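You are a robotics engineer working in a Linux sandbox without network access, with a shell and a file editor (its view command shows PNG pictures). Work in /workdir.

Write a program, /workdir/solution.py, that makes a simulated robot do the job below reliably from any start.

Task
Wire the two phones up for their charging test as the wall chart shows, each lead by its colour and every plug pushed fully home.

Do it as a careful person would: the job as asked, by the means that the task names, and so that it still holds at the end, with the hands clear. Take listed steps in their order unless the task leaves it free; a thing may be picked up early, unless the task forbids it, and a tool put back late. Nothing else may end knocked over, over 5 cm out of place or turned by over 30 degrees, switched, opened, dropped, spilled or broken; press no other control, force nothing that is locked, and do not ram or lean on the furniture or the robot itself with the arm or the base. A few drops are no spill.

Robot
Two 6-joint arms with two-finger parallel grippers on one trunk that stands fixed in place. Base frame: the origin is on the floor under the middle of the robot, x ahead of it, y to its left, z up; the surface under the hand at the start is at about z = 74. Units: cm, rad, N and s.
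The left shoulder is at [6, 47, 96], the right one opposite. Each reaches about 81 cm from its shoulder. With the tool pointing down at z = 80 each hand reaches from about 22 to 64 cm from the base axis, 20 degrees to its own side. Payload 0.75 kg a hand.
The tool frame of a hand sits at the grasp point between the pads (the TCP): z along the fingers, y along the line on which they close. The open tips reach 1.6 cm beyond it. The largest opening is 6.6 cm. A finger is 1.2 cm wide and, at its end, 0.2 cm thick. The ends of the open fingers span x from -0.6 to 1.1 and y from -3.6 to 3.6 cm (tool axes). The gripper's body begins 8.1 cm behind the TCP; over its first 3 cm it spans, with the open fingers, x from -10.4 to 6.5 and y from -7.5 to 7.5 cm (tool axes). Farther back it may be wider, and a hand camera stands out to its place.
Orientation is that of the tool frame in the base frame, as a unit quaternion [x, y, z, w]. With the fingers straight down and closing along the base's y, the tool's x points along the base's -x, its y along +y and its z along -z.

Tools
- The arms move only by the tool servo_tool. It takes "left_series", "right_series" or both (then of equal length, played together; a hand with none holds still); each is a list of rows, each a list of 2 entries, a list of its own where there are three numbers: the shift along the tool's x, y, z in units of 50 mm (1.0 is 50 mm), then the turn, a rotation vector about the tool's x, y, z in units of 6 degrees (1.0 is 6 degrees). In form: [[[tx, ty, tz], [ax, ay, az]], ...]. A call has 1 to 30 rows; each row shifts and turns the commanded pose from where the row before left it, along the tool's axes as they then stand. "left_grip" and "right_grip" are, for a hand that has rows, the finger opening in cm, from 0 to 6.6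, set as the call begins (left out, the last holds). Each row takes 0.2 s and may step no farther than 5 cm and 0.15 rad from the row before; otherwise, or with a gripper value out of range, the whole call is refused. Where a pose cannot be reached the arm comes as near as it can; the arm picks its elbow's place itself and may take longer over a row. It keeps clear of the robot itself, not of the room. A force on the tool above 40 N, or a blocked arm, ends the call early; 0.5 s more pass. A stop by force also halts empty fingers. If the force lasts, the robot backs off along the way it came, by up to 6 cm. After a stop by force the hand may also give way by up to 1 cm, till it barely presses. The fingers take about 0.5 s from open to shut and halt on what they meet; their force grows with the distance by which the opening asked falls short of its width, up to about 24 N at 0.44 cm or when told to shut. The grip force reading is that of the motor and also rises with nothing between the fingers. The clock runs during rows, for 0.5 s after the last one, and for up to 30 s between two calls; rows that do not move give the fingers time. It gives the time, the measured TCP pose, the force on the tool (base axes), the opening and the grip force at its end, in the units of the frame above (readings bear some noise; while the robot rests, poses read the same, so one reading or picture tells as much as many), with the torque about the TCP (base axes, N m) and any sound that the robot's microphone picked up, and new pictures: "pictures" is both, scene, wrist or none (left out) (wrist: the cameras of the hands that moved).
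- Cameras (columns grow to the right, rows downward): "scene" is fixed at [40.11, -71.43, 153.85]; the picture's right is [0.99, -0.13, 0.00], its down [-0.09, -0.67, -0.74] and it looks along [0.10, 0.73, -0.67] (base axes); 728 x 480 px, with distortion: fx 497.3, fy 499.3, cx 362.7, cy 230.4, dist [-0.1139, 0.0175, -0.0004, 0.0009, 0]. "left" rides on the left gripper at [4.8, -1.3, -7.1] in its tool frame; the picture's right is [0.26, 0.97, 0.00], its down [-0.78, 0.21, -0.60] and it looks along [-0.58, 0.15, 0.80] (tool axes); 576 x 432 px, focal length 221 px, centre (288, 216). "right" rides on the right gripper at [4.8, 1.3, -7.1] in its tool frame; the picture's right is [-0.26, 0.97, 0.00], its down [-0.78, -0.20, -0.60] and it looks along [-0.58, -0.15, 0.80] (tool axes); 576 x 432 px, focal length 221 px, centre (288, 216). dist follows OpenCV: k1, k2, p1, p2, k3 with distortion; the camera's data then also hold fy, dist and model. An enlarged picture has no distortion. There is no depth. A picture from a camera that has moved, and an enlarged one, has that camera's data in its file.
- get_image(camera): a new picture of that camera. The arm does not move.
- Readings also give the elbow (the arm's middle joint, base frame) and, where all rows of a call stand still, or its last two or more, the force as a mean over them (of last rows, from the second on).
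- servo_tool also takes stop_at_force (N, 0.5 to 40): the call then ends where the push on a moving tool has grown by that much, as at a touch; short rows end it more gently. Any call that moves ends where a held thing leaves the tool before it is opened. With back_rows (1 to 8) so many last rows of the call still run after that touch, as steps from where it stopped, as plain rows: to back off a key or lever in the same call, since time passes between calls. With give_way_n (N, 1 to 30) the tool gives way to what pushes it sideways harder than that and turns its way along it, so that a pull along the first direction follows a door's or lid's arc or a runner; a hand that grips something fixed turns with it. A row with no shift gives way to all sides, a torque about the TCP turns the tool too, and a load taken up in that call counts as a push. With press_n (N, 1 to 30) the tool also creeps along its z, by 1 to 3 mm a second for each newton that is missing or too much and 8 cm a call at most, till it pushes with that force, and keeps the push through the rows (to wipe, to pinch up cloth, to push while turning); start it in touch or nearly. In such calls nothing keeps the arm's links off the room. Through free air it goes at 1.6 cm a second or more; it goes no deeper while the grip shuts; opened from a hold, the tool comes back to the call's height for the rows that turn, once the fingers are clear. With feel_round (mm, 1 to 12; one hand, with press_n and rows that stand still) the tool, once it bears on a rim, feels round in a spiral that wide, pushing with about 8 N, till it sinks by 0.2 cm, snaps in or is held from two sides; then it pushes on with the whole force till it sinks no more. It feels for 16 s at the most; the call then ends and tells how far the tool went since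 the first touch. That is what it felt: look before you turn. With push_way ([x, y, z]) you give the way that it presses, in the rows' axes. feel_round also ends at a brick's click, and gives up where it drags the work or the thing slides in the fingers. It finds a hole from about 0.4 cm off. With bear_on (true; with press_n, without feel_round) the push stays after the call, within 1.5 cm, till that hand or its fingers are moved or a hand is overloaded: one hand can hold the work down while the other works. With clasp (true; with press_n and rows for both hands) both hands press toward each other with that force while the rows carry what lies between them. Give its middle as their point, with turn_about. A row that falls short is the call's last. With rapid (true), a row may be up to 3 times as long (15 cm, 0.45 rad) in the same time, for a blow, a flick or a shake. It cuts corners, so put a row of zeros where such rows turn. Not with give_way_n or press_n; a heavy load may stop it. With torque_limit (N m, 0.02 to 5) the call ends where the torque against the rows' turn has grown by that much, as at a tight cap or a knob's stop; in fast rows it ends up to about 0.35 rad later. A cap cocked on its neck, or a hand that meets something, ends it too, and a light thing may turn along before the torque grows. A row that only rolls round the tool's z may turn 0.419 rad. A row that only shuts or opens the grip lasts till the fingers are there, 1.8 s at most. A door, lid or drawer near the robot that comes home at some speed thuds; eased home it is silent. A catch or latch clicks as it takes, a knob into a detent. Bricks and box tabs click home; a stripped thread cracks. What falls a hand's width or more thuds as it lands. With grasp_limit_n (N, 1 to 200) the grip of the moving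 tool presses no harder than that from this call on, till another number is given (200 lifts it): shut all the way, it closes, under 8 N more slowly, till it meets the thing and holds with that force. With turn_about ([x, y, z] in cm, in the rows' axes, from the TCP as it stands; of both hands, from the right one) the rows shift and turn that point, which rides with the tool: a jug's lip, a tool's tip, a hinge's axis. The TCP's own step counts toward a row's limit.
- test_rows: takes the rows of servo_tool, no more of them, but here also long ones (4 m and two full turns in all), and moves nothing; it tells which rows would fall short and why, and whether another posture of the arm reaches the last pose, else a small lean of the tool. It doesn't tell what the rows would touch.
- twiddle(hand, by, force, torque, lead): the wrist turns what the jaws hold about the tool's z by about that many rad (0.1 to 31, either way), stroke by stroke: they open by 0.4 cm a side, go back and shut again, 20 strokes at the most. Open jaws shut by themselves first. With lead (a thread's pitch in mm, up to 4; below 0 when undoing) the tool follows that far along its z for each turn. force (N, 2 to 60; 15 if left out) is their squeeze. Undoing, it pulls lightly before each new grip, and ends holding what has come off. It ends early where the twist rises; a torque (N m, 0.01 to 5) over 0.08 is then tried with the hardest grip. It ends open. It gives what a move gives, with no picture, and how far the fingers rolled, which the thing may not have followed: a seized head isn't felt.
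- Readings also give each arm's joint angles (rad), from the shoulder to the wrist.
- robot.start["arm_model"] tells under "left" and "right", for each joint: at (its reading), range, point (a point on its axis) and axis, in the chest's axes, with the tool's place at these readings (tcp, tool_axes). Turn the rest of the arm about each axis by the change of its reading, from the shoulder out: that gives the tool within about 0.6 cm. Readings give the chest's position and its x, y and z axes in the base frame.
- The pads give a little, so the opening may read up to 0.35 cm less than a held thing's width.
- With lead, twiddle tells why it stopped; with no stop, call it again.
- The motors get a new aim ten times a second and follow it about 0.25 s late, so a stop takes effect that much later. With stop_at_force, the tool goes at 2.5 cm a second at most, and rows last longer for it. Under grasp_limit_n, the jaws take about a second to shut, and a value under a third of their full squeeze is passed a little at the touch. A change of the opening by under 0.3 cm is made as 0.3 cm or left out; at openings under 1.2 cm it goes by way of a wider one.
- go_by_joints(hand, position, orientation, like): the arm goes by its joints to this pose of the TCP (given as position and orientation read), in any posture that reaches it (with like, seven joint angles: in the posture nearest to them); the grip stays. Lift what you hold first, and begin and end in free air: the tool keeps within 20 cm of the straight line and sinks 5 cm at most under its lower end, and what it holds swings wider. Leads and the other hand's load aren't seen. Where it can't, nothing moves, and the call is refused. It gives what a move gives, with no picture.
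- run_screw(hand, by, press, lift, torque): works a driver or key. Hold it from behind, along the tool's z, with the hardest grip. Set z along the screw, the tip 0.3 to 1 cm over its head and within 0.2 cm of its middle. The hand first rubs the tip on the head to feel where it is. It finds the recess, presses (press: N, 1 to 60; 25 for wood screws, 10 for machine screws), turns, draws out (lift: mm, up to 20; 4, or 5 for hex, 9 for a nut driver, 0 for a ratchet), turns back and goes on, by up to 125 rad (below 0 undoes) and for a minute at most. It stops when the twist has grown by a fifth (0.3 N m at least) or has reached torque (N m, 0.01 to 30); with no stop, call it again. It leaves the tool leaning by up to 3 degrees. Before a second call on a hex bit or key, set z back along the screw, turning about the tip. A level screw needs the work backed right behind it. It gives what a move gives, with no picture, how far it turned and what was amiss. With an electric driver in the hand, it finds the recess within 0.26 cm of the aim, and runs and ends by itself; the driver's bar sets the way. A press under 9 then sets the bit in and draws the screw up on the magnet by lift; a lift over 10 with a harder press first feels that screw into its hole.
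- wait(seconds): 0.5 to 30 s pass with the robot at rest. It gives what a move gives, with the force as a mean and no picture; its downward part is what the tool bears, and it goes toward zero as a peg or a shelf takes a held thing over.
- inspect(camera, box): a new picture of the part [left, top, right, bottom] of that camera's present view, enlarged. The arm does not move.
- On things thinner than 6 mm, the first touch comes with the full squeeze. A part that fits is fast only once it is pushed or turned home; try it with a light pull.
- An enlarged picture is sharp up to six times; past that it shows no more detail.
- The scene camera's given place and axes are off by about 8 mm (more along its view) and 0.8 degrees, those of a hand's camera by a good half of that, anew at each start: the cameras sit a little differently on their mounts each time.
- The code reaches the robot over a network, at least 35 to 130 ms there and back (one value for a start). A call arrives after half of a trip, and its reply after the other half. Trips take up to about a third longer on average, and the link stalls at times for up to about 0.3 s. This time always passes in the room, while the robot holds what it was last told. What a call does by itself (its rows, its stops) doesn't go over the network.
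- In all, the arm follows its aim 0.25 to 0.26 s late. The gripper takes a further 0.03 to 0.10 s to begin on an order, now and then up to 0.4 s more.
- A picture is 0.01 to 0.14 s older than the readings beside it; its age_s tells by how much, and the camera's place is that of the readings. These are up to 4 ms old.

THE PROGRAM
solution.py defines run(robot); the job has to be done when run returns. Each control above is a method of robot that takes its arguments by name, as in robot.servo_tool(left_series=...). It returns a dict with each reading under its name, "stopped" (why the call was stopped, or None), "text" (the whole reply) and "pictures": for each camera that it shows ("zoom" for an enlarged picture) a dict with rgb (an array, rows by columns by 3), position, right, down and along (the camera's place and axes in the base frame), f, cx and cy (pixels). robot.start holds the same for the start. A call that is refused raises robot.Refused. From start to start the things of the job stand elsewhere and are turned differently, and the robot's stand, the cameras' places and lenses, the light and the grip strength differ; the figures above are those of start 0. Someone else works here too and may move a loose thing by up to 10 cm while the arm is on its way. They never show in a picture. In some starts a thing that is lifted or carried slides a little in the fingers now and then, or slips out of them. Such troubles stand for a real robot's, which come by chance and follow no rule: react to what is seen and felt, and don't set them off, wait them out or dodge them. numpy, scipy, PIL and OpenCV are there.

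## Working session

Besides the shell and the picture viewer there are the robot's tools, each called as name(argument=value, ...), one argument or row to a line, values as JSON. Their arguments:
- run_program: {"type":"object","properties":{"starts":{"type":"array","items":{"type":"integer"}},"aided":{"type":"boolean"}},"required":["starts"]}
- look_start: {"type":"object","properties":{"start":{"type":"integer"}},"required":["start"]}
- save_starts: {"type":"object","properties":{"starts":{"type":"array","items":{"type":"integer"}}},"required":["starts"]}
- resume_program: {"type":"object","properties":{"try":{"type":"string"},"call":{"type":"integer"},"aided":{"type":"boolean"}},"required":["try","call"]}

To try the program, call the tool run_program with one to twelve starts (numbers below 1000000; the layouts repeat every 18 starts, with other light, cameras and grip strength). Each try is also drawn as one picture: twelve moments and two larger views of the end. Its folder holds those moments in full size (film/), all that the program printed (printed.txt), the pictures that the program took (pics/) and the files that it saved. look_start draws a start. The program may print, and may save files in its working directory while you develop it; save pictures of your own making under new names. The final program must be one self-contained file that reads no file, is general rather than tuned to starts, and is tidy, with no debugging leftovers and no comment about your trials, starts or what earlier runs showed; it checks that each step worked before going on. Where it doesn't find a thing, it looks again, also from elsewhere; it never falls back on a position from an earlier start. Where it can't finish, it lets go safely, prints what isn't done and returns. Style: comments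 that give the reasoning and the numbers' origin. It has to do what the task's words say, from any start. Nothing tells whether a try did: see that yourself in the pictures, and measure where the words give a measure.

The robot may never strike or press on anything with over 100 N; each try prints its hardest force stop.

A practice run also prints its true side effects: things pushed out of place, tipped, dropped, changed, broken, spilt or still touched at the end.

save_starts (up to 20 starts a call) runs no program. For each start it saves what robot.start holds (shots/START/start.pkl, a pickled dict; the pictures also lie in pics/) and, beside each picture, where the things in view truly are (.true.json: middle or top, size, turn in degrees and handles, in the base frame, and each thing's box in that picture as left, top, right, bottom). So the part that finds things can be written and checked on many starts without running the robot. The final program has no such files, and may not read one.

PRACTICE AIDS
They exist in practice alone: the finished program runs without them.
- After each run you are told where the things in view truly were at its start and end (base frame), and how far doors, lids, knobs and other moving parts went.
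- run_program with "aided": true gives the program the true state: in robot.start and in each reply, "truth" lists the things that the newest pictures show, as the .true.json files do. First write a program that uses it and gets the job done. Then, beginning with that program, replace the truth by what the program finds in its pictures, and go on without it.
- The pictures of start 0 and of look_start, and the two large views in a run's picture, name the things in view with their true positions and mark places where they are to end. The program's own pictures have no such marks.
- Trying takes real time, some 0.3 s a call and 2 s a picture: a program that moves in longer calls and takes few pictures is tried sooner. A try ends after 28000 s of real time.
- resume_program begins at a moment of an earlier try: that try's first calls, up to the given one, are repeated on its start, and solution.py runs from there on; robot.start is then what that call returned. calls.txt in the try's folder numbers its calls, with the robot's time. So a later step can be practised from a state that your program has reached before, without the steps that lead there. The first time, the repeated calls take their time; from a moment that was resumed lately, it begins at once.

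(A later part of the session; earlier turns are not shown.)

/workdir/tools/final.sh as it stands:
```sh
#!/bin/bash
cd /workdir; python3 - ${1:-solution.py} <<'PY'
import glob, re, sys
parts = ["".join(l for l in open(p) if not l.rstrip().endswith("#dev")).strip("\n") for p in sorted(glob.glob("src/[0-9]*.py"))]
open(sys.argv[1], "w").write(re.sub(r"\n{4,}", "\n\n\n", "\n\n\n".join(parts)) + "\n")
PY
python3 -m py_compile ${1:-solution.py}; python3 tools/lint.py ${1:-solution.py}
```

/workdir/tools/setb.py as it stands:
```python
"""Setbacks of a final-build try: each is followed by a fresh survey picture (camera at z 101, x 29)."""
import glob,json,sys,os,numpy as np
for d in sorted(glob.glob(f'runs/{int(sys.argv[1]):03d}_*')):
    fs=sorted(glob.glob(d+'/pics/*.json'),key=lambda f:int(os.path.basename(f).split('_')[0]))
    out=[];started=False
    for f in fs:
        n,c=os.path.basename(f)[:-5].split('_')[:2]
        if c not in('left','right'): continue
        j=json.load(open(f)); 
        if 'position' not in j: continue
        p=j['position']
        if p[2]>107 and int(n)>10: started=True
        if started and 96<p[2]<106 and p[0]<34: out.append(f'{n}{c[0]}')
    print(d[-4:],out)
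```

```bash
cd /workdir && for s in 14402 14413; do echo == $s; grep -E "MUTED|MISS|SETBACK|True|SEATED" runs/064_start$s/notes.txt | cut -c1-125; done
```

```text
== 14402
47 R loose black banana [45.69  3.94 74.16] [ -0.2  -2.  -14.9] [0.99] 100 False False True
48 R loose blue wide USB [ 39.91 -15.44  74.31] [ 0.3 -1.1 -9.4] [0.98] 93 False False True
49 R loose blue small USB [ 38.59 -23.44  74.11] [-0.6 -2.  -9.4] [1.0] 96 False False True
50 R loose red banana [42.55 -3.36 74.59] [  1.2  -1.4 -32. ] [1.0] 99 False False True
51 R loose red banana [ 38.34 -10.22  74.62] [ -0.4  -0.9 -31.8] [1.0] 99 False False True
52 R loose white wide USB [ 42.32 -29.95  74.74] [ 1.6 -1.1 -2.8] [1.0] 106 False False True
53 R loose white small USB [ 41.92 -38.03  74.45] [-0.6  0.3 -3. ] [1.0] 102 False False True
89 R MUTED snap
98 R MISS 
120 R push 14 [0.69 0.   0.  ] [-10.95   1.22  -1.41] True
131 R loose black banana [45.69  3.96 74.13] [ -0.4  -1.5 -14.5] [0.99] 98 False False True
132 R loose blue small USB [ 40.38 -27.46  74.1 ] [ -2.6   2.4 -34.4] [0.99] 100 False False True
133 R loose red banana [42.54 -3.36 74.56] [  1.2  -1.3 -32. ] [1.0] 99 False False True
134 R loose red banana [ 38.34 -10.23  74.63] [ -0.4  -1.  -31.8] [0.99] 98 False False True
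135 R loose white wide USB [ 42.32 -29.95  74.76] [ 1.4 -0.9 -2.8] [1.0] 106 False False True
136 R loose white small USB [ 41.9  -38.04  74.43] [-0.4  0.5 -3.1] [1.0] 102 False False True
152 L SETBACK white wide USB plug into meter OUT A the fingers have missed the plug
162 R loose black banana [45.67  3.93 74.15] [ -0.5  -1.8 -14.8] [1.0] 101 False False True
163 R loose blue small USB [ 41.29 -27.44  74.14] [ -2.    2.2 -37.4] [1.0] 101 False False True
164 R loose red banana [42.55 -3.4  74.6 ] [  1.3  -1.4 -32. ] [1.0] 99 False False True
165 R loose red banana [ 38.34 -10.25  74.64] [ -0.4  -0.9 -31.8] [1.0] 98 False False True
166 R loose white wide USB [ 41.98 -33.68  74.77] [  1.3  -0.9 -15.7] [1.0] 102 False False True
167 R loose white small USB [ 41.9  -38.06  74.44] [-0.5  0.6 -3.1] [1.0] 102 False False True
171 L loose black banana [45.67  3.24 74.28] [ -3.    0.7 -13.4] [0.98] 98 False False True
172 L loose black banana [47.53 11.18 74.27] [  4.4   0.4 -12.6] [0.97] 97 False False True
173 L loose blue small USB [ 41.45 -27.76  74.42] [  0.8  -2.2 -35.4] [1.0] 90 False False True
174 L loose red banana [ 38.37 -10.58  74.58] [ -0.3  -0.4 -31. ] [1.0] 96 False False True
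175 L loose red banana [42.55 -3.73 74.53] [  0.5   0.4 -31.4] [1.0] 98 False False True
207 L MUTED snap
214 L MISS 
232 L push 13 [1.26 0.03 0.01] [-7.59 -4.05 -3.47] True
240 L loose black banana [48.6   1.66 74.45] [-0.5  0.3 -2.1] [1.0] 99 False False True
241 L loose blue small USB [ 41.46 -27.75  74.39] [  0.7  -2.1 -35.5] [1.0] 90 False False True
242 L loose red banana [ 38.38 -10.56  74.57] [ -0.3  -0.4 -31. ] [1.0] 96 False False True
243 L loose red banana [42.55 -3.71 74.54] [  0.6   0.2 -31.4] [1.0] 98 False False True
247 R loose black banana [48.71  2.3  74.13] [ 1.  -0.1 -2.3] [0.9] 90 False False True
248 R loose blue small USB [ 41.29 -27.43  74.13] [ -2.    2.2 -37.4] [0.99] 100 False False True
249 R loose red banana [42.54 -3.37 74.6 ] [  1.2  -1.4 -32. ] [1.0] 99 False False True
250 R loose red banana [ 38.34 -10.24  74.63] [ -0.4  -0.9 -31.7] [0.99] 98 False False True
251 R loose white wide USB [ 41.98 -33.68  74.75] [  1.3  -0.8 -15.7] [1.0] 102 False False True
252 R loose white small USB [ 41.91 -38.04  74.44] [-0.6  0.5 -3. ] [1.0] 102 False False True
291 R MUTED snap
304 R MISS 
327 R push 15 [0.69 0.   0.01] [-12.98   2.96   1.04] True
338 R loose black banana [48.76  2.43 73.93] [-0.5  0.1 -2.2] [0.92] 92 False False True
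339 R loose blue small USB [ 41.3  -27.47  74.14] [ -2.4   2.3 -37.4] [0.99] 100 False False True
340 R loose red banana [42.54 -3.37 74.62] [  1.1  -1.6 -32.1] [1.0] 99 False False True
341 R loose red banana [ 38.33 -10.23  74.64] [ -0.4  -0.9 -31.8] [1.0] 99 False False True
342 R loose white small USB [ 41.87 -38.42  74.78] [  0.6   0.1 -55.1] [1.0] 95 False False True
346 L loose black banana [48.6   1.65 74.44] [-0.3  0.3 -2.1] [1.0] 99 False False True
347 L loose blue small USB [ 41.46 -27.78  74.39] [  0.9  -2.3 -35.3] [1.0] 90 False False True
348 L loose red banana [ 38.38 -10.59  74.56] [ -0.3  -0.5 -31. ] [1.0] 96 False False True
349 L loose red banana [42.55 -3.73 74.52] [  0.5   0.1 -31.3] [1.0] 98 False False True
369 R loose black banana [48.77  2.45 73.94] [-0.3  0.  -2.3] [0.94] 94 False False True
370 R loose blue small USB [ 41.32 -27.47  74.13] [ -2.3   2.3 -37.4] [0.99] 100 False False True
371 R loose red banana [ 38.35 -10.23  74.67] [ -0.4  -0.9 -31.8] [1.0] 98 False False True
372 R loose red banana [42.56 -3.36 74.6 ] [  1.2  -1.3 -31.9] [1.0] 99 False False True
373 R loose white small USB [ 41.89 -42.62  74.84] [  0.4  -0.1 -63.4] [1.0] 93 False False True
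411 R MISS 
429 R MUTED snap
438 R MISS 
459 R push 14 [ 0.63 -0.01 -0.05] [-12.54   0.02   0.5 ] True
467 R loose black banana [48.75  2.46 73.89] [-0.2  0.1 -2.2] [0.93] 93 False False True
468 R loose red banana [42.54 -3.35 74.56] [  1.2  -1.3 -32. ] [1.0] 99 False False True
469 R loose red banana [ 38.33 -10.22  74.63] [ -0.4  -0.9 -31.8] [1.0] 99 False False True
470 R loose white small USB [ 41.86 -42.26  74.8 ] [  0.5   0.3 -61.8] [1.0] 93 False False True
498 R MUTED snap
507 R MISS 
528 R push 14 [0.47 0.11 0.1 ] [-10.75   1.88  -0.25] True
537 L loose black banana [48.6   1.67 74.47] [-0.5  0.3 -2.1] [1.0] 99 False False True
538 L loose red banana [ 38.38 -10.56  74.56] [ -0.3  -0.4 -31. ] [1.0] 96 False False True
539 L loose red banana [42.55 -3.71 74.54] [  0.5   0.4 -31.4] [1.0] 98 False False True
556 L loose black banana [40.26 -0.97 74.24] [  0.2   0.3 -50.5] [0.97] 95 True False True
557 L loose red banana [ 38.36 -10.57  74.54] [ -0.3  -0.4 -31. ] [1.0] 96 False False True
558 L loose red banana [42.53 -3.74 74.49] [  0.5   0.1 -31.4] [0.95] 93 True False True
558 L ASIDE red banana plug into supply PLUS [42.53 -3.74 74.55] [  0.    0.  -31.4] [44.    4.   74.55] [ 0.   0.  12.5] 82 
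582 L loose black banana [38.34  1.54 74.55] [ -2.    1.3 -55.1] [0.86] 86 True True True
583 L loose red banana [ 38.39 -10.56  74.53] [ -0.6  -0.4 -29.2] [1.0] 96 False False True
584 L loose red banana [44.3   1.18 74.38] [  0.9   2.3 -10.5] [1.0] 98 False False True
584 L ASIDE black banana plug into meter MINUS [38.34  1.54 74.55] [  0.    0.  -55.1] [41.   -3.   74.55] [0.  0.  1.9] 72 T
601 L loose black banana [41.94 -6.68 73.93] [ -4.2   1.5 -50.8] [0.95] 91 False False True
602 L loose red banana [ 38.17 -10.7   74.62] [  0.2  -0.2 -40.7] [1.0] 95 False False True
603 L loose red banana [40.45 -2.41 74.51] [ -0.5   0.4 -52.9] [1.0] 98 True False True
603 L ASIDE red banana plug into supply PLUS [40.45 -2.41 74.55] [  0.    0.  -52.9] [43.    3.   74.55] [ 0.   0.  12.5] 82 
623 L loose black banana [43.1  -7.64 73.66] [ -7.9   2.3 -40.1] [0.89] 85 False False True
624 L loose red banana [ 38.2  -10.55  74.59] [  0.1  -0.1 -37.1] [1.0] 95 False False True
625 L loose red banana [43.66  2.1  74.47] [0.3 0.8 2.7] [1.0] 101 False False True
660 L MUTED snap
667 L MISS 
692 L push 14 [ 1.28 -0.03  0.  ] [-6.03 -5.22 -6.45] True
703 L loose black banana [43.09 -7.63 73.76] [ -7.9   2.  -40.9] [0.87] 84 False False True
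704 L loose red banana [43.88  4.3  74.35] [-1.   1.2  6. ] [1.0] 101 False False True
742 L MUTED snap
747 L MISS 
767 L push 14 [ 1.13 -0.01  0.05] [-6.04 -5.33 -5.96] True
780 L loose red banana [44.16  5.47 74.39] [ 0.   0.8 27. ] [1.0] 101 False False True
813 L MUTED snap
818 L MISS 
838 L push 14 [ 1.31 -0.03  0.01] [-8.43 -4.58 -2.56] True
846 L SEATED red banana plug into meter PLUS [-0.02  0.01 -0.01] [ 0.7 -0.2 -0.1] 1.0 58 (1.0, 134)
850 L SEATED black banana plug into meter MINUS [-0.02 -0.01 -0.01] [-0.6 -0.  -0.4] 0.93 53 (0.97, 112)
854 L SEATED red banana plug into supply PLUS [ 0.03  0.01 -0.01] [ 0.  -0.3  0.6] 0.95 52 (1.0, 97)
858 L SEATED black banana plug into supply MINUS [ 0.04  0.03 -0.01] [ 2.7 -0.1  0.8] 0.98 56 (1.0, 99)
863 R SEATED blue small USB plug into holder blue phone [-0.06  0.01  0.01] [ 0.1  0.5 -0.5] 0.98 54 (0.98, 62)
867 R SEATED white small USB plug into holder white phone [-0.03  0.02  0.02] [ 1.   1.7 -0.6] 0.98 56 (0.88, 59)
871 R SEATED blue wide USB plug into meter OUT B [-0.   -0.01  0.03] [ 0.3 -3.7  2.5] 1.0 90 (1.0, 81)
875 R SEATED white wide USB plug into meter OUT A [-0.06  0.02  0.08] [ 0.1 -3.6  1.4] 1.0 92 (1.0, 109)
== 14413
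47 R loose blue wide USB [39.83 -2.91 74.58] [-1.5  1.3 28.8] [0.83] 86 True False True
48 R loose blue small USB [ 39.7  -11.26  74.47] [-0.1 -0.8 22.8] [1.0] 104 False False True
49 R loose red banana [44.61 -3.88 74.5 ] [-0.6  0.3 10.4] [1.0] 103 False False True
50 R loose red banana [43.61  3.97 74.52] [-0.3  0.3  7.9] [1.0] 102 False False True
51 R loose white wide USB [ 44.18 -26.04  74.77] [  0.9  -1.6 -22.3] [1.0] 101 False False True
52 R loose white small USB [ 41.09 -33.5   74.57] [  0.4  -0.2 -22.6] [1.0] 97 False False True
56 L loose black banana [44.02 29.33 74.16] [ 0.2 -0.5  0.1] [0.98] 101 False False True
57 L loose black banana [44.12 21.34 73.81] [6.2 0.6 1. ] [0.98] 99 False False True
58 L loose blue wide USB [39.72 -2.93 74.44] [-1.1  0.7 29.4] [0.97] 89 True False True
59 L loose blue small USB [ 39.6  -11.42  74.18] [ 0.7  0.3 22.8] [0.98] 91 False False True
60 L loose red banana [44.5  -3.95 74.46] [-1.5  0.7  9.9] [1.0] 104 False False True
61 L loose red banana [43.48  3.94 74.52] [0.2 0.3 7.7] [1.0] 103 False False True
64 R ASIDE blue wide USB plug into meter OUT B [39.72 -2.93 74.48] [ 0.   0.  29.4] [42.   -8.   74.48] [0.  0.  0.3] 82 True
82 L loose black banana [44.02 29.35 74.13] [ 0.1 -0.8  0. ] [0.98] 100 False False True
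83 L loose black banana [44.1  21.33 73.9 ] [6.2 0.7 1.1] [0.93] 94 False False True
84 L loose blue wide USB [42.18 -7.65 74.38] [ 0.2 -0.   0.8] [1.0] 102 False False True
85 L loose blue small USB [ 39.59 -11.37  74.2 ] [ 1.1  0.2 22.9] [0.98] 91 False False True
86 L loose red banana [43.69 -4.06 74.43] [-1.5  0.1 14.8] [1.0] 103 False False True
87 L loose red banana [43.48  3.95 74.45] [0.3 0.5 7.8] [1.0] 103 False False True
123 L MUTED snap
130 L MISS 
154 L push 15 [ 1.41 -0.01  0.1 ] [-11.27  -3.21  -0.7 ] True
165 L loose black banana [44.03 29.99 73.9 ] [ 7.5  2.6 43.6] [0.85] 82 False False True
166 L loose blue wide USB [42.19 -7.67 74.39] [-0.   0.1  0.8] [1.0] 102 False False True
167 L loose blue small USB [ 39.6  -11.4   74.19] [ 1.  -0.  23.1] [0.97] 90 False False True
168 L loose red banana [43.48  3.96 74.52] [0.3 0.3 7.8] [1.0] 103 False False True
169 L loose red banana [43.7  -4.02 74.51] [-1.7 -0.2 15. ] [1.0] 103 False False True
202 L MUTED snap
207 L MISS 
229 L push 15 [ 1.59  0.05 -0.07] [-11.64  -0.75   0.34] True
237 L loose blue wide USB [42.18 -7.68 74.43] [ 0.1 -0.1  0.8] [1.0] 102 False False True
238 L loose blue small USB [ 39.6  -11.43  74.21] [ 0.8  0.1 23. ] [0.97] 91 False False True
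239 L loose red banana [43.48  3.93 74.54] [0.3 0.2 7.9] [1.0] 103 False False True
240 L loose red banana [43.69 -4.07 74.52] [-1.6 -0.2 15. ] [1.0] 103 False False True
244 R loose blue wide USB [42.29 -7.59 74.38] [0.9 1.  1. ] [1.0] 105 False False True
245 R loose blue small USB [ 39.7  -11.24  74.49] [-0.1 -0.9 22.8] [1.0] 104 False False True
246 R loose red banana [43.6   3.98 74.53] [-0.4  0.4  8. ] [1.0] 101 False False True
247 R loose red banana [43.82 -4.   74.51] [-0.5  0.4 15.1] [1.0] 102 False False True
248 R loose white wide USB [ 44.17 -26.04  74.79] [  1.1  -1.4 -22.3] [1.0] 101 False False True
249 R loose white small USB [ 41.09 -33.51  74.61] [  0.4  -0.6 -22.4] [1.0] 97 False False True
267 L loose blue wide USB [36.53 -9.51 74.5 ] [ 0.7 -0.3 -6. ] [1.0] 102 False False True
268 L loose blue small USB [ 39.62 -11.51  74.19] [ 0.9 -0.5 17.4] [0.97] 90 False False True
269 L loose red banana [43.47  3.95 74.5 ] [0.5 0.4 7.9] [1.0] 103 False False True
270 L loose red banana [43.69 -4.05 74.47] [-1.5 -0.2 15. ] [1.0] 103 False False True
303 L MUTED snap
310 L MISS 
332 L push 15 [ 1.61  0.04 -0.01] [-9.5  -3.74 -0.86] True
340 L loose blue wide USB [36.5  -9.49 74.52] [ 0.9 -0.4 -6. ] [1.0] 102 False False True
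341 L loose blue small USB [ 39.59 -11.57  74.09] [ 0.2 -0.2 17.1] [0.96] 89 False False True
342 L loose red banana [43.72 -5.29 74.68] [  0.9   0.2 -55.3] [1.0] 94 False False True
378 L MUTED snap
387 L MISS 
398 L MISS 
416 L push 13 [1.15 0.01 0.07] [-6.32 -4.47 -2.95] True
428 R loose blue small USB [ 39.73 -11.35  74.45] [-0.1 -1.  16.8] [1.0] 104 False False True
429 R loose blue wide USB [36.64 -9.51 74.57] [-0.5 -1.7 -6.1] [1.0] 94 False False True
430 R loose white wide USB [ 44.18 -26.02  74.79] [  1.   -1.5 -22.3] [1.0] 101 False False True
431 R loose white small USB [ 41.08 -33.47  74.59] [  0.8  -0.4 -22.5] [1.0] 97 False False True
464 R MUTED snap
473 R MISS 
493 R push 13 [ 0.52  0.09 -0.02] [-7.24  3.61 -2.15] True
504 R loose blue small USB [ 43.32 -15.63  74.24] [ -1.9   1.6 -20.4] [1.0] 101 False False True
505 R loose white wide USB [ 44.17 -26.02  74.77] [  0.8  -1.4 -22.3] [1.0] 101 False False True
506 R loose white small USB [ 41.09 -33.47  74.6 ] [  0.8  -0.5 -22.4] [1.0] 97 False False True
541 R MUTED snap
548 R MISS 
568 R push 13 [ 0.48  0.12 -0.01] [-7.95  1.65 -1.66] True
579 R loose blue small USB [ 43.47 -15.83  74.3 ] [ -1.8   1.4 -23. ] [1.0] 101 False False True
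580 R loose white small USB [ 40.4  -30.02  74.79] [  0.2   0.2 -65.5] [1.0] 95 False False True
597 R loose blue small USB [ 43.48 -15.87  74.26] [ -1.6   1.5 -23.1] [0.99] 100 False False True
598 R loose white small USB [ 39.12 -33.62  74.76] [  1.3  -1.1 -57.1] [1.0] 93 False False True
627 R MUTED snap
636 R MISS 
654 R push 13 [ 0.63  0.09 -0.04] [-7.    0.83 -1.75] True
662 R loose white small USB [ 39.27 -32.03  74.74] [ -0.1  -0.2 -52.7] [1.0] 93 False False True
692 R MUTED snap
699 R MISS 
719 R push 14 [ 0.49  0.07 -0.08] [-10.     3.13  -0.58] True
727 R SEATED blue small USB plug into holder blue phone [-0.    0.01 -0.  ] [-0.5 -0.3 -1.3] 0.98 56 (0.97, 61)
731 R SEATED white small USB plug into holder white phone [ 0.04 -0.   -0.01] [-0.6  1.1  0.2] 1.0 59 (0.94, 63)
735 R SEATED blue wide USB plug into meter OUT B [ 0.01 -0.    0.03] [ 0.2 -3.3  0.7] 1.0 90 (0.99, 77)
739 R SEATED white wide USB plug into meter OUT A [-0.07  0.01  0.07] [ 0.4 -2.5  0.6] 1.0 90 (0.99, 110)
744 L SEATED red banana plug into meter PLUS [-0.05 -0.   -0.  ] [-3.3 -0.  -0.2] 0.97 56 (0.99, 142)
748 L SEATED black banana plug into meter MINUS [-0.05 -0.01 -0.  ] [-2.8 -0.2  0.1] 0.89 50 (0.97, 111)
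752 L SEATED red banana plug into supply PLUS [ 0.06 -0.   -0.  ] [-1.1 -0.1 -0.2] 0.96 53 (1.0, 98)
756 L SEATED black banana plug into supply MINUS [ 0.05 -0.01 -0.01] [-0.9 -0.1  0. ] 0.84 48 (0.99, 95)
```

```bash
cd /workdir && bash tools/final.sh && md5sum solution.py && wc -l solution.py && cp solution.py old/final_065.py && cp -r src old/src_065 && diff old/final_059.py solution.py; grep -n "note(\|keep(\|open(\|#dev" solution.py; awk 'length>120' solution.py
```

```text
undefined set()
unused [] []
attrs never read set()
self-attrs undefined set()
long []
13676c3276cbd22ccecfe7b09dced500  solution.py
2332 solution.py
1402c1402,1405
<         guesses = turned(view.tool @ self.held, 4, 6, "y", (-end.shape.length / 2, 0, 0))
---
>         # Its cord's weight can pivot it tip up. Sought tip down as well, a groove in it could pass for its shoulder.
>         middle = shift(x=-end.shape.length / 2)
>         guesses = [view.tool @ self.held @ middle @ turn("y", degrees) @ inverse(middle)
>                    for degrees in (0, -4, 4, -8, -12, -16, -20, -24)]
1433c1436,1439
<         guesses = (end.socket() @ tilt @ shift(x=-out) for out in (0, 0.2, end.shape.tip / 2) for tilt in tilts)
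---
>         guesses = [end.socket() @ tilt @ shift(x=-out) for out in (0, 0.2, end.shape.tip / 2) for tilt in tilts]
>         if end.shape is SMALL:
>             # A phone is so thin that a plug can rest on its edge, which looks much the same from above.
>             guesses.append(end.socket() @ shift(z=0.7) @ turn("y", -22))
1667,1668c1673,1674
<     def push_home(self, end, tip, enough=17):
<         """Push straight, harder by steps, till the plug is heard to snap in, or is seen home under `enough` N.
---
>     def push_home(self, end, tip, loosened=False):
>         """Push straight, harder by steps, till the plug is heard to snap in.
1671c1677,1678
<         17. Leaning down adds to their grip on the mat.
---
>         17. Leaning down adds to their grip on the mat. A `loosened` plug that
>         was not out past its catch makes no sound; it has to be seen home.
1689c1696,1697
<             if force >= enough and tip[0, 3] > end.shape.tip - 0.07:
---
>             deep = tip[0, 3] > end.shape.tip - 0.07
>             if loosened and deep and force >= 14:
1693c1701,1703
<             if not went or (force > 11 and tip[0, 3] < least) or (force > 8 and tip[0, 3] < 0.12):
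---
>             stuck = (force > 11 and tip[0, 3] < least) or (force > 8 and tip[0, 3] < 0.12)
>             # A tip that seems deep enough without a snap, or half a plug's width aside, may have passed the socket.
>             if not went or stuck or (deep and force >= 17) or np.hypot(*tip[1:3, 3]) > 0.5:
1716c1726
<         """Push a loosened plug home, or else put it in anew. One that was not out past its catch makes no sound."""
---
>         """Push a loosened plug home, or else put it in anew."""
1720c1730
<             self.push_home(end, self.see_socket(end, 0.6, follow=False), 14)
---
>             self.push_home(end, self.see_socket(end, 0.6, follow=False), loosened=True)
```

run_program(
  starts=[16200,16201,16202,16203,16204,16205,16206,16207,16208,16209,16210,16211],
)

```text
start 16200: the program ran to its end; ended at 799 s after 529 calls; force stops 0; side effects: none; picture: runs/065_start16200/film.png
truly, at the start (base frame, cm): red lead middle [30.4, 6.1, 74.3]; red banana plug middle [41.2, 12.4, 74.5], turned -79.0 degrees; red banana plug middle [42.8, 4.6, 74.5], turned -79.0 degrees; black lead middle [30.4, 30.5, 74.3]; black banana plug middle [42.8, 31.3, 74.5], turned -105.0 degrees; black banana plug middle [40.7, 23.6, 74.5], turned -105.0 degrees; blue lead middle [27.3, -7.1, 74.2]; blue wide usb plug middle [38.7, -3.1, 74.5], turned -90.0 degrees; blue small usb plug middle [38.8, -11.1, 74.4], turned -90.0 degrees; white lead middle [34.9, -19.7, 74.2]; white wide usb plug middle [46.7, -22.2, 74.5], turned -121.0 degrees; white small usb plug middle [42.6, -29.0, 74.4], turned -121.0 degrees; bench supply middle [60.4, 25.4, 81.5], turned -92.0 degrees; charge meter middle [58.0, 5.5, 78.8], turned -90.0 degrees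; phone holder middle [61.3, -17.6, 76.3], turned -89.0 degrees
truly, at the end (base frame, cm): red lead middle [38.4, 15.6, 76.1]; red banana plug middle [49.7, 22.8, 78.0], turned -92.0 degrees; red banana plug middle [50.0, 8.5, 78.0], turned -90.0 degrees; black lead middle [38.7, 21.2, 76.0]; black banana plug middle [49.9, 28.8, 78.0], turned -92.0 degrees; black banana plug middle [50.0, 13.0, 78.0], turned -90.0 degrees; blue lead middle [40.9, -13.3, 76.0]; blue wide usb plug middle [49.7, -2.0, 78.0], turned -89.0 degrees; blue small usb plug middle [52.5, -23.2, 78.0], turned -90.0 degrees; white lead middle [40.2, -5.1, 76.1]; white wide usb plug middle [49.7, 2.7, 78.0], turned -89.0 degrees; white small usb plug middle [52.3, -12.3, 78.0], turned -89.0 degrees; bench supply middle [60.4, 25.4, 81.5], turned -92.0 degrees

start 16201: the program ran to its end; ended at 838 s after 535 calls; force stops 0; side effects: none; picture: runs/065_start16201/film.png
truly, at the start (base frame, cm): red lead middle [31.0, 0.8, 74.3]; red banana plug middle [41.2, 8.0, 74.5], turned -73.0 degrees; red banana plug middle [43.5, 0.4, 74.5], turned -73.0 degrees; black lead middle [25.8, 20.2, 74.3]; black banana plug middle [35.0, 28.6, 74.5], turned -66.0 degrees; black banana plug middle [38.2, 21.2, 74.5], turned -66.0 degrees; blue lead middle [25.7, -2.7, 74.3]; blue wide usb plug middle [37.0, 1.7, 74.5], turned -88.0 degrees; blue small usb plug middle [37.2, -6.3, 74.4], turned -88.0 degrees; white lead middle [32.2, -18.4, 74.2]; white wide usb plug middle [42.9, -12.8, 74.5], turned -82.0 degrees; white small usb plug middle [44.1, -20.7, 74.4], turned -82.0 degrees; bench supply middle [62.1, 24.9, 81.5], turned -83.0 degrees; charge meter middle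 [59.7, 4.8, 78.8], turned -94.0 degrees; phone holder middle [62.2, -19.0, 76.3], turned -85.0 degrees
truly, at the end (base frame, cm): red lead middle [40.3, 14.3, 76.1]; red banana plug middle [51.9, 20.7, 78.0], turned -83.0 degrees; red banana plug middle [51.8, 8.3, 78.0], turned -94.0 degrees; black lead middle [40.2, 19.1, 76.2]; black banana plug middle [51.2, 26.6, 78.0], turned -83.0 degrees; black banana plug middle [52.1, 12.8, 78.0], turned -94.0 degrees; blue lead middle [42.7, -14.3, 76.0]; blue wide usb plug middle [50.9, -2.2, 78.0], turned -93.0 degrees; blue small usb plug middle [53.9, -25.3, 78.0], turned -86.0 degrees; white lead middle [41.4, -5.8, 76.0]; white wide usb plug middle [51.2, 2.5, 78.0], turned -93.0 degrees; white small usb plug middle [52.9, -14.4, 78.0], turned -85.0 degrees; bench supply middle [62.1, 24.9, 81.5], turned -83.0 degrees

start 16202: the program ran to its end; ended at 857 s after 559 calls; force stops 0; side effects: none; picture: runs/065_start16202/film.png
truly, at the start (base frame, cm): red lead middle [29.6, 0.0, 74.3]; red banana plug middle [41.8, -2.6, 74.5], turned -121.0 degrees; red banana plug middle [37.7, -9.5, 74.5], turned -121.0 degrees; black lead middle [34.0, 10.6, 74.3]; black banana plug middle [46.4, 11.9, 74.5], turned -103.0 degrees; black banana plug middle [44.7, 4.1, 74.5], turned -103.0 degrees; blue lead middle [27.1, -17.4, 74.2]; blue wide usb plug middle [39.0, -15.1, 74.5], turned -98.0 degrees; blue small usb plug middle [37.8, -23.0, 74.4], turned -98.0 degrees; white lead middle [30.0, -33.2, 74.2]; white wide usb plug middle [41.6, -29.6, 74.5], turned -92.0 degrees; white small usb plug middle [41.3, -37.6, 74.4], turned -92.0 degrees; charge meter middle [58.0, -9.5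, 78.8], turned -90.0 degrees; bench supply middle [63.8, 11.0, 81.5], turned -77.0 degrees
truly, at the end (base frame, cm): red lead middle [40.7, 0.5, 76.3]; red banana plug middle [54.1, 5.7, 78.0], turned -77.0 degrees; red banana plug middle [50.0, -6.5, 78.0], turned -90.0 degrees; black lead middle [40.0, 4.9, 76.0]; black banana plug middle [52.8, 11.6, 78.0], turned -77.0 degrees; black banana plug middle [50.0, -2.0, 78.0], turned -90.0 degrees; blue lead middle [40.3, -27.1, 76.0]; blue wide usb plug middle [49.7, -17.0, 78.0], turned -88.0 degrees; blue small usb plug middle [51.7, -37.1, 78.0], turned -100.0 degrees; white lead middle [40.6, -19.8, 76.2]; white wide usb plug middle [49.7, -12.3, 78.0], turned -90.0 degrees; white small usb plug middle [53.2, -26.3, 78.1], turned -98.0 degrees; phone holder middle [61.3, -33.0, 76.3], turned -98.0 degrees

start 16203: the program ran to its end; ended at 793 s after 517 calls; force stops 0; side effects: none; picture: runs/065_start16203/film.png
truly, at the start (base frame, cm): red lead middle [32.9, 20.5, 74.3]; red banana plug middle [45.3, 21.3, 74.5], turned -105.0 degrees; red banana plug middle [43.2, 13.6, 74.5], turned -105.0 degrees; black lead middle [26.1, 30.7, 74.3]; black banana plug middle [38.0, 34.4, 74.5], turned -91.0 degrees; black banana plug middle [37.8, 26.4, 74.5], turned -91.0 degrees; blue lead middle [31.0, -5.9, 74.2]; blue wide usb plug middle [42.4, -1.9, 74.5], turned -90.0 degrees; blue small usb plug middle [42.4, -9.9, 74.4], turned -90.0 degrees; white lead middle [28.3, -17.2, 74.2]; white wide usb plug middle [40.0, -14.4, 74.5], turned -96.0 degrees; white small usb plug middle [39.2, -22.4, 74.4], turned -96.0 degrees; phone holder middle [58.5, -14.9, 76.3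], turned -86.0 degrees; charge meter middle [60.5, 9.2, 78.8], turned -88.0 degrees; bench supply middle [61.8, 30.6, 81.5], turned -83.0 degrees
truly, at the end (base frame, cm): red lead middle [40.6, 18.2, 76.0]; red banana plug middle [51.6, 26.3, 78.0], turned -83.0 degrees; red banana plug middle [52.3, 11.9, 78.0], turned -88.0 degrees; black lead middle [40.3, 23.3, 76.2]; black banana plug middle [50.9, 32.2, 78.0], turned -83.0 degrees; black banana plug middle [52.2, 16.4, 78.0], turned -88.0 degrees; blue lead middle [41.2, -9.5, 76.0]; blue wide usb plug middle [52.4, 1.4, 78.0], turned -88.0 degrees; blue small usb plug middle [49.9, -21.0, 78.0], turned -88.0 degrees; white lead middle [40.3, -0.5, 76.0]; white wide usb plug middle [52.3, 6.1, 78.0], turned -88.0 degrees; white small usb plug middle [49.3, -10.1, 78.0], turned -86.0 degrees; bench supply middle [61.8, 30.6, 81.5], turned -83.0 degrees

start 16204: the program ran to its end; ended at 930 s after 611 calls; force stops 0; side effects: none; picture: runs/065_start16204/film.png
truly, at the start (base frame, cm): red lead middle [32.7, 2.5, 74.3]; red banana plug middle [44.2, 7.4, 74.5], turned -86.0 degrees; red banana plug middle [44.8, -0.6, 74.5], turned -86.0 degrees; black lead middle [27.1, 24.6, 74.3]; black banana plug middle [39.6, 24.0, 74.5], turned -112.0 degrees; black banana plug middle [36.6, 16.6, 74.5], turned -112.0 degrees; blue lead middle [30.3, -2.7, 74.3]; blue wide usb plug middle [40.9, 3.3, 74.5], turned -80.0 degrees; blue small usb plug middle [42.3, -4.6, 74.4], turned -80.0 degrees; white lead middle [28.9, -18.2, 74.2]; white wide usb plug middle [40.3, -14.3, 74.5], turned -91.0 degrees; white small usb plug middle [40.3, -22.3, 74.4], turned -90.0 degrees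; charge meter middle [59.8, 11.3, 78.8], turned -86.0 degrees; bench supply middle [60.8, 31.3, 81.5], turned -83.0 degrees; phone holder middle [64.6, -13.2, 76.3], turned -85.0 degrees
truly, at the end (base frame, cm): red lead middle [39.6, 19.7, 76.1]; red banana plug middle [50.6, 27.1, 78.0], turned -83.0 degrees; red banana plug middle [51.6, 13.8, 78.0], turned -86.0 degrees; black lead middle [39.3, 24.7, 76.0]; black banana plug middle [49.9, 33.1, 78.0], turned -83.0 degrees; black banana plug middle [51.3, 18.3, 78.0], turned -86.0 degrees; blue lead middle [44.2, -9.1, 76.0]; blue wide usb plug middle [51.9, 3.3, 78.0], turned -85.0 degrees; blue small usb plug middle [56.2, -19.2, 78.0], turned -87.0 degrees; white lead middle [42.9, -1.6, 76.1]; white wide usb plug middle [51.6, 8.0, 78.0], turned -86.0 degrees; bench supply middle [60.8, 31.3, 81.5], turned -83.0 degrees

start 16205: the program ran to its end; ended at 753 s after 494 calls; force stops 0; side effects: none; picture: runs/065_start16205/film.png
truly, at the start (base frame, cm): red lead middle [28.8, 14.0, 74.3]; red banana plug middle [39.1, 21.0, 74.5], turned -75.0 degrees; red banana plug middle [41.2, 13.3, 74.5], turned -75.0 degrees; black lead middle [33.6, 30.5, 74.3]; black banana plug middle [44.6, 36.4, 74.5], turned -80.0 degrees; black banana plug middle [46.0, 28.6, 74.5], turned -80.0 degrees; blue lead middle [32.0, -8.5, 74.2]; blue wide usb plug middle [41.5, -1.0, 74.5], turned -71.0 degrees; blue small usb plug middle [44.1, -8.4, 74.4], turned -73.0 degrees; white lead middle [30.0, -14.2, 74.4]; white wide usb plug middle [41.9, -13.3, 74.5], turned -102.0 degrees; white small usb plug middle [40.4, -20.3, 74.4], turned -102.0 degrees; phone holder middle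 [58.1, -13.3, 76.3], turned -91.0 degrees; charge meter middle [58.0, 10.5, 78.8], turned -90.0 degrees; bench supply middle [66.0, 31.8, 81.5], turned -72.0 degrees
truly, at the end (base frame, cm): red lead middle [42.5, 20.6, 76.0]; red banana plug middle [56.9, 25.7, 78.0], turned -72.0 degrees; red banana plug middle [50.0, 13.5, 78.0], turned -90.0 degrees; black lead middle [41.4, 25.1, 76.1]; black banana plug middle [55.0, 31.4, 78.0], turned -72.0 degrees; black banana plug middle [50.0, 18.0, 78.0], turned -90.0 degrees; blue lead middle [39.3, -7.7, 76.0]; blue wide usb plug middle [49.7, 3.0, 78.0], turned -90.0 degrees; blue small usb plug middle [49.2, -18.7, 78.0], turned -91.0 degrees; white lead middle [38.7, 0.8, 76.0]; white wide usb plug middle [49.7, 7.7, 78.0], turned -90.0 degrees; white small usb plug middle [49.3, -7.7, 78.0], turned -90.0 degrees; bench supply middle [66.0, 31.8, 81.5], turned -72.0 degrees

start 16206: the program ran to its end; ended at 832 s after 548 calls; force stops 0; side effects: none; picture: runs/065_start16206/film.png
truly, at the start (base frame, cm): red lead middle [31.5, -3.6, 74.3]; red banana plug middle [41.5, 5.6, 74.5], turned -62.0 degrees; red banana plug middle [42.5, -2.0, 74.6], turned -56.0 degrees; black lead middle [36.0, 22.8, 74.3]; black banana plug middle [46.5, 29.5, 74.5], turned -76.0 degrees; black banana plug middle [48.4, 21.7, 74.5], turned -76.0 degrees; blue lead middle [31.6, -8.0, 74.3]; blue wide usb plug middle [44.6, -8.5, 74.5], turned -105.0 degrees; blue small usb plug middle [40.2, -14.7, 74.4], turned -105.0 degrees; white lead middle [28.6, -32.8, 74.2]; white wide usb plug middle [37.7, -24.8, 74.5], turned -68.0 degrees; white small usb plug middle [40.7, -32.3,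 74.4], turned -68.0 degrees; phone holder middle [57.7, -25.0, 76.3], turned -90.0 degrees; charge meter middle [58.0, 0.5, 78.8], turned -90.0 degrees; bench supply middle [67.1, 19.1, 81.5], turned -93.0 degrees
truly, at the end (base frame, cm): red lead middle [42.2, 12.2, 76.0]; red banana plug middle [56.4, 16.7, 78.0], turned -93.0 degrees; red banana plug middle [50.0, 3.5, 78.0], turned -90.0 degrees; black lead middle [42.5, 17.4, 76.0]; black banana plug middle [56.7, 22.7, 78.0], turned -93.0 degrees; black banana plug middle [50.0, 8.0, 78.0], turned -90.0 degrees; blue lead middle [39.3, -18.5, 76.0]; blue wide usb plug middle [49.7, -7.0, 78.0], turned -90.0 degrees; blue small usb plug middle [48.7, -30.5, 78.0], turned -90.0 degrees; white lead middle [38.7, -9.9, 76.0]; white wide usb plug middle [49.7, -2.3, 78.0], turned -90.0 degrees; white small usb plug middle [48.8, -19.5, 78.0], turned -90.0 degrees; phone holder middle [57.7, -25.0, 76.3], turned -90.0 degrees

start 16207: the program ran to its end; ended at 956 s after 609 calls; force stops 0; side effects: none; picture: runs/065_start16207/film.png
truly, at the start (base frame, cm): red lead middle [32.0, -6.8, 74.3]; red banana plug middle [43.3, -1.8, 74.5], turned -90.0 degrees; red banana plug middle [44.3, -9.8, 74.5], turned -84.0 degrees; black lead middle [30.2, 11.9, 74.3]; black banana plug middle [42.4, 14.3, 74.5], turned -98.0 degrees; black banana plug middle [41.4, 6.4, 74.5], turned -98.0 degrees; blue lead middle [25.8, -8.0, 74.3]; blue wide usb plug middle [38.1, -7.2, 74.5], turned -106.0 degrees; blue small usb plug middle [35.6, -14.7, 74.4], turned -102.0 degrees; white lead middle [30.9, -25.1, 74.2]; white wide usb plug middle [42.9, -23.6, 74.5], turned -102.0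 degrees; white small usb plug middle [41.3, -31.4, 74.4], turned -102.0 degrees; bench supply middle [60.5, 14.5, 81.5], turned -92.0 degrees; charge meter middle [58.1, -4.5, 78.8], turned -87.0 degrees; phone holder middle [57.5, -29.4, 76.3], turned -92.0 degrees
truly, at the end (base frame, cm): red lead middle [38.4, 5.0, 76.2]; red banana plug middle [49.7, 11.9, 78.0], turned -93.0 degrees; red banana plug middle [49.9, -1.9, 78.0], turned -87.0 degrees; black lead middle [38.6, 10.3, 76.0]; black banana plug middle [50.0, 17.9, 78.0], turned -92.0 degrees; black banana plug middle [49.6, 2.6, 78.0], turned -87.0 degrees; blue lead middle [39.2, -23.2, 76.0]; blue wide usb plug middle [50.2, -12.5, 78.0], turned -86.0 degrees; blue small usb plug middle [48.4, -34.6, 78.0], turned -93.0 degrees; white lead middle [38.6, -14.9, 76.1]; white wide usb plug middle [49.9, -7.8, 78.0], turned -86.0 degrees; white small usb plug middle [48.8, -23.7, 78.0], turned -92.0 degrees; phone holder middle [57.5, -29.4, 76.3], turned -92.0 degrees

start 16208: the program ran to its end; ended at 776 s after 501 calls; force stops 0; side effects: none; picture: runs/065_start16208/film.png
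truly, at the start (base frame, cm): red lead middle [36.1, 14.1, 74.3]; red banana plug middle [48.4, 16.0, 74.5], turned -100.0 degrees; red banana plug middle [47.0, 8.1, 74.5], turned -100.0 degrees; black lead middle [34.7, 27.6, 74.3]; black banana plug middle [45.8, 33.4, 74.5], turned -81.0 degrees; black banana plug middle [47.0, 25.5, 74.5], turned -81.0 degrees; blue lead middle [33.9, -2.8, 74.2]; blue wide usb plug middle [46.0, -3.7, 74.5], turned -114.0 degrees; blue small usb plug middle [42.7, -11.0, 74.4], turned -114.0 degrees; white lead middle [34.5, -16.9, 74.2]; white wide usb plug middle [46.3, -19.3, 74.5], turned -121.0 degrees; white small usb plug middle [42.2, -26.2, 74.4], turned -121.0 degrees
truly, at the end (base frame, cm): red lead middle [43.8, 13.8, 76.0]; red banana plug middle [56.7, 20.5, 78.0], turned -82.0 degrees; red banana plug middle [53.7, 7.3, 78.0], turned -85.0 degrees; black lead middle [43.3, 19.0, 76.0]; black banana plug middle [55.8, 26.5, 78.0], turned -82.0 degrees; black banana plug middle [53.3, 11.8, 78.0], turned -85.0 degrees; blue lead middle [43.1, -13.2, 76.0]; blue wide usb plug middle [54.4, -3.2, 78.0], turned -84.0 degrees; blue small usb plug middle [52.5, -24.1, 78.0], turned -95.0 degrees; white lead middle [42.8, -4.9, 76.1]; white wide usb plug middle [54.0, 1.5, 78.0], turned -85.0 degrees; white small usb plug middle [53.3, -13.1, 78.1], turned -95.0 degrees

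start 16209: the program ran to its end; ended at 754 s after 501 calls; force stops 0; side effects: none; picture: runs/065_start16209/film.png
truly, at the start (base frame, cm): red lead middle [34.3, 10.0, 74.3]; red banana plug middle [46.5, 12.7, 74.5], turned -96.0 degrees; red banana plug middle [45.7, 4.7, 74.5], turned -96.0 degrees; black lead middle [25.3, 27.8, 74.3]; black banana plug middle [36.1, 34.1, 74.5], turned -78.0 degrees; black banana plug middle [37.7, 26.3, 74.5], turned -78.0 degrees; blue lead middle [27.2, -0.2, 74.2]; blue wide usb plug middle [39.1, 2.3, 74.5], turned -98.0 degrees; blue small usb plug middle [38.0, -5.6, 74.4], turned -98.0 degrees; white lead middle [28.0, -18.9, 74.2]; white wide usb plug middle [38.7, -13.4, 74.5], turned -82.0 degrees; white small usb plug middle [39.9, -21.4, 74.4], turned -82.0 degrees; charge meter middle [59.3, 11.1, 78.8], turned -89.0 degrees; phone holder middle [65.4, -14.4, 76.3], turned -94.0 degrees; bench supply middle [66.7, 31.6, 81.5], turned -79.0 degrees
truly, at the end (base frame, cm): red lead middle [44.1, 19.8, 78.8]; red banana plug middle [56.9, 26.6, 78.0], turned -79.0 degrees; red banana plug middle [51.2, 13.9, 78.0], turned -89.0 degrees; black lead middle [42.2, 26.3, 76.0]; black banana plug middle [55.7, 32.5, 78.0], turned -79.0 degrees; black banana plug middle [51.1, 18.4, 78.0], turned -89.0 degrees; blue lead middle [43.7, -8.8, 76.0]; blue wide usb plug middle [51.0, 3.4, 78.0], turned -87.0 degrees; white lead middle [43.4, -1.5, 76.1]; white wide usb plug middle [51.0, 8.1, 78.0], turned -89.0 degrees; white small usb plug middle [56.9, -8.2, 78.0], turned -94.0 degrees

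start 16210: the program ran to its end; ended at 787 s after 512 calls; force stops 0; side effects: none; picture: runs/065_start16210/film.png
truly, at the start (base frame, cm): red lead middle [33.1, -4.9, 74.4]; red banana plug middle [45.0, -1.0, 74.5], turned -88.0 degrees; red banana plug middle [44.9, -9.0, 74.5], turned -91.0 degrees; black lead middle [31.9, 3.2, 74.4]; black banana plug middle [39.6, 13.0, 74.5], turned -55.0 degrees; black banana plug middle [43.9, 6.2, 74.5], turned -59.0 degrees; blue lead middle [39.6, -24.8, 74.2]; blue wide usb plug middle [49.6, -18.1, 74.5], turned -76.0 degrees; blue small usb plug middle [51.6, -25.8, 74.4], turned -76.0 degrees; white lead middle [37.1, -40.4, 74.2]; white wide usb plug middle [46.1, -32.3, 74.5], turned -67.0 degrees; white small usb plug middle [49.2, -39.6, 74.4], turned -67.0 degrees; charge meter middle [60.6, -10.0, 78.8], turned -90.0 degrees; phone holder middle [65.0, -34.0, 76.3], turned -99.0 degrees; bench supply middle [65.6, 9.9, 81.5], turned -81.0 degrees
truly, at the end (base frame, cm): red lead middle [42.7, -0.1, 76.3]; red banana plug middle [55.6, 5.4, 78.0], turned -81.0 degrees; red banana plug middle [52.6, -7.0, 78.0], turned -90.0 degrees; black lead middle [42.4, 3.4, 76.0]; black banana plug middle [54.7, 11.3, 78.0], turned -81.0 degrees; black banana plug middle [52.6, -2.5, 78.0], turned -90.0 degrees; blue lead middle [43.5, -28.0, 76.0]; blue wide usb plug middle [52.3, -17.5, 78.0], turned -90.0 degrees; blue small usb plug middle [55.3, -38.1, 78.0], turned -100.0 degrees; white lead middle [43.9, -21.0, 76.1]; white wide usb plug middle [52.3, -12.9, 78.0], turned -89.0 degrees; white small usb plug middle [57.0, -27.3, 78.0], turned -99.0 degrees

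start 16211: the program ran to its end; ended at 723 s after 469 calls; force stops 0; side effects: none; picture: runs/065_start16211/film.png
truly, at the start (base frame, cm): red lead middle [32.4, 0.4, 74.3]; red banana plug middle [43.8, 5.5, 74.5], turned -85.0 degrees; red banana plug middle [44.5, -2.5, 74.5], turned -85.0 degrees; black lead middle [31.1, 18.6, 74.3]; black banana plug middle [42.4, 23.7, 74.5], turned -84.0 degrees; black banana plug middle [43.2, 15.7, 74.5], turned -84.0 degrees; blue lead middle [30.5, -18.1, 74.2]; blue wide usb plug middle [37.2, -8.1, 74.5], turned -53.0 degrees; blue small usb plug middle [42.0, -14.5, 74.4], turned -53.0 degrees; white lead middle [31.0, -29.6, 74.2]; white wide usb plug middle [42.4, -25.6, 74.5], turned -90.0 degrees; white small usb plug middle [42.4, -33.6, 74.4], turned -90.0 degrees; charge meter middle [57.5, -0.8, 78.8], turned -87.0 degrees; bench supply middle [60.6, 22.0, 81.5], turned -70.0 degrees; phone holder middle [61.4, -24.4, 76.3], turned -89.0 degrees
truly, at the end (base frame, cm): red lead middle [39.2, 8.0, 76.1]; red banana plug middle [51.7, 15.5, 78.0], turned -70.0 degrees; red banana plug middle [49.3, 1.7, 78.0], turned -87.0 degrees; black lead middle [38.1, 12.3, 76.0]; black banana plug middle [49.6, 21.1, 78.0], turned -69.0 degrees; black banana plug middle [49.1, 6.2, 78.0], turned -87.0 degrees; blue lead middle [40.9, -20.3, 76.0]; blue wide usb plug middle [49.7, -8.8, 78.0], turned -86.0 degrees; blue small usb plug middle [52.6, -30.0, 78.0], turned -90.0 degrees; white lead middle [40.1, -12.2, 76.1]; white wide usb plug middle [49.4, -4.1, 78.0], turned -87.0 degrees; white small usb plug middle [52.4, -19.0, 78.0], turned -89.0 degrees; bench supply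 middle [60.6, 22.0, 81.5], turned -70.0 degrees
```

```bash
cd /workdir; for d in runs/065_*; do echo $d $(cat $d/printed.txt | head -3); done; cat tools/whites.py; python3 tools/setb.py 065; K=1 python3 tools/whites.py 065 && cp view/a.png view/w1.png; K=0 python3 tools/whites.py 065 && cp view/a.png view/w0.png
```

```text
runs/065_start16200
runs/065_start16201
runs/065_start16202
runs/065_start16203
runs/065_start16204
runs/065_start16205
runs/065_start16206
runs/065_start16207
runs/065_start16208
runs/065_start16209
runs/065_start16210
runs/065_start16211
"""whites.py RUN...: the final-check picture of the white small plug in each try (4th of the last 16, by camera aim)."""
import cv2, numpy as np, glob, os, json, sys
ims=[]
k=int(os.environ.get('K',0))
for run in sys.argv[1:]:
  for d in sorted(glob.glob(f'runs/{int(run):03d}_*')):
    fs=sorted(glob.glob(d+'/pics/*zoom.png'),key=lambda f:int(os.path.basename(f).split('_')[0]))[-16:]
    # order by camera y
    pairs=[(json.load(open(f[:-3]+'json')),f) for f in fs[1::2]]
    def aim(j):
        p=np.array(j['position']); r,dn,a=(np.array(j[x]) for x in('right','down','along'))
        v=a+r*(288-j['cx'])/j['f']+dn*(216-j['cy'])/j['f']
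        return (p+v*(78-p[2])/v[2])[1]
    pairs.sort(key=lambda q:aim(q[0]))
    f=pairs[k][1]
    im=cv2.imread(f); h,w=im.shape[:2]
    im=cv2.resize(im[h//2-130:h//2+130,w//2-130:w//2+130],(260,260))
    cv2.putText(im,d[5:8]+'.'+d.split('start')[1]+' '+os.path.basename(f)[:3],(5,15),0,0.5,(0,255,255),1)
    ims.append(im)
while len(ims)%6: ims.append(0*ims[0])
cv2.imwrite('view/a.png',np.vstack([np.hstack(ims[i:i+6]) for i in range(0,len(ims),6)]))
6200 []
6201 []
6202 []
6203 []
6204 []
6205 []
6206 []
6207 ['457r', '460l']
6208 []
6209 []
6210 []
6211 []
```

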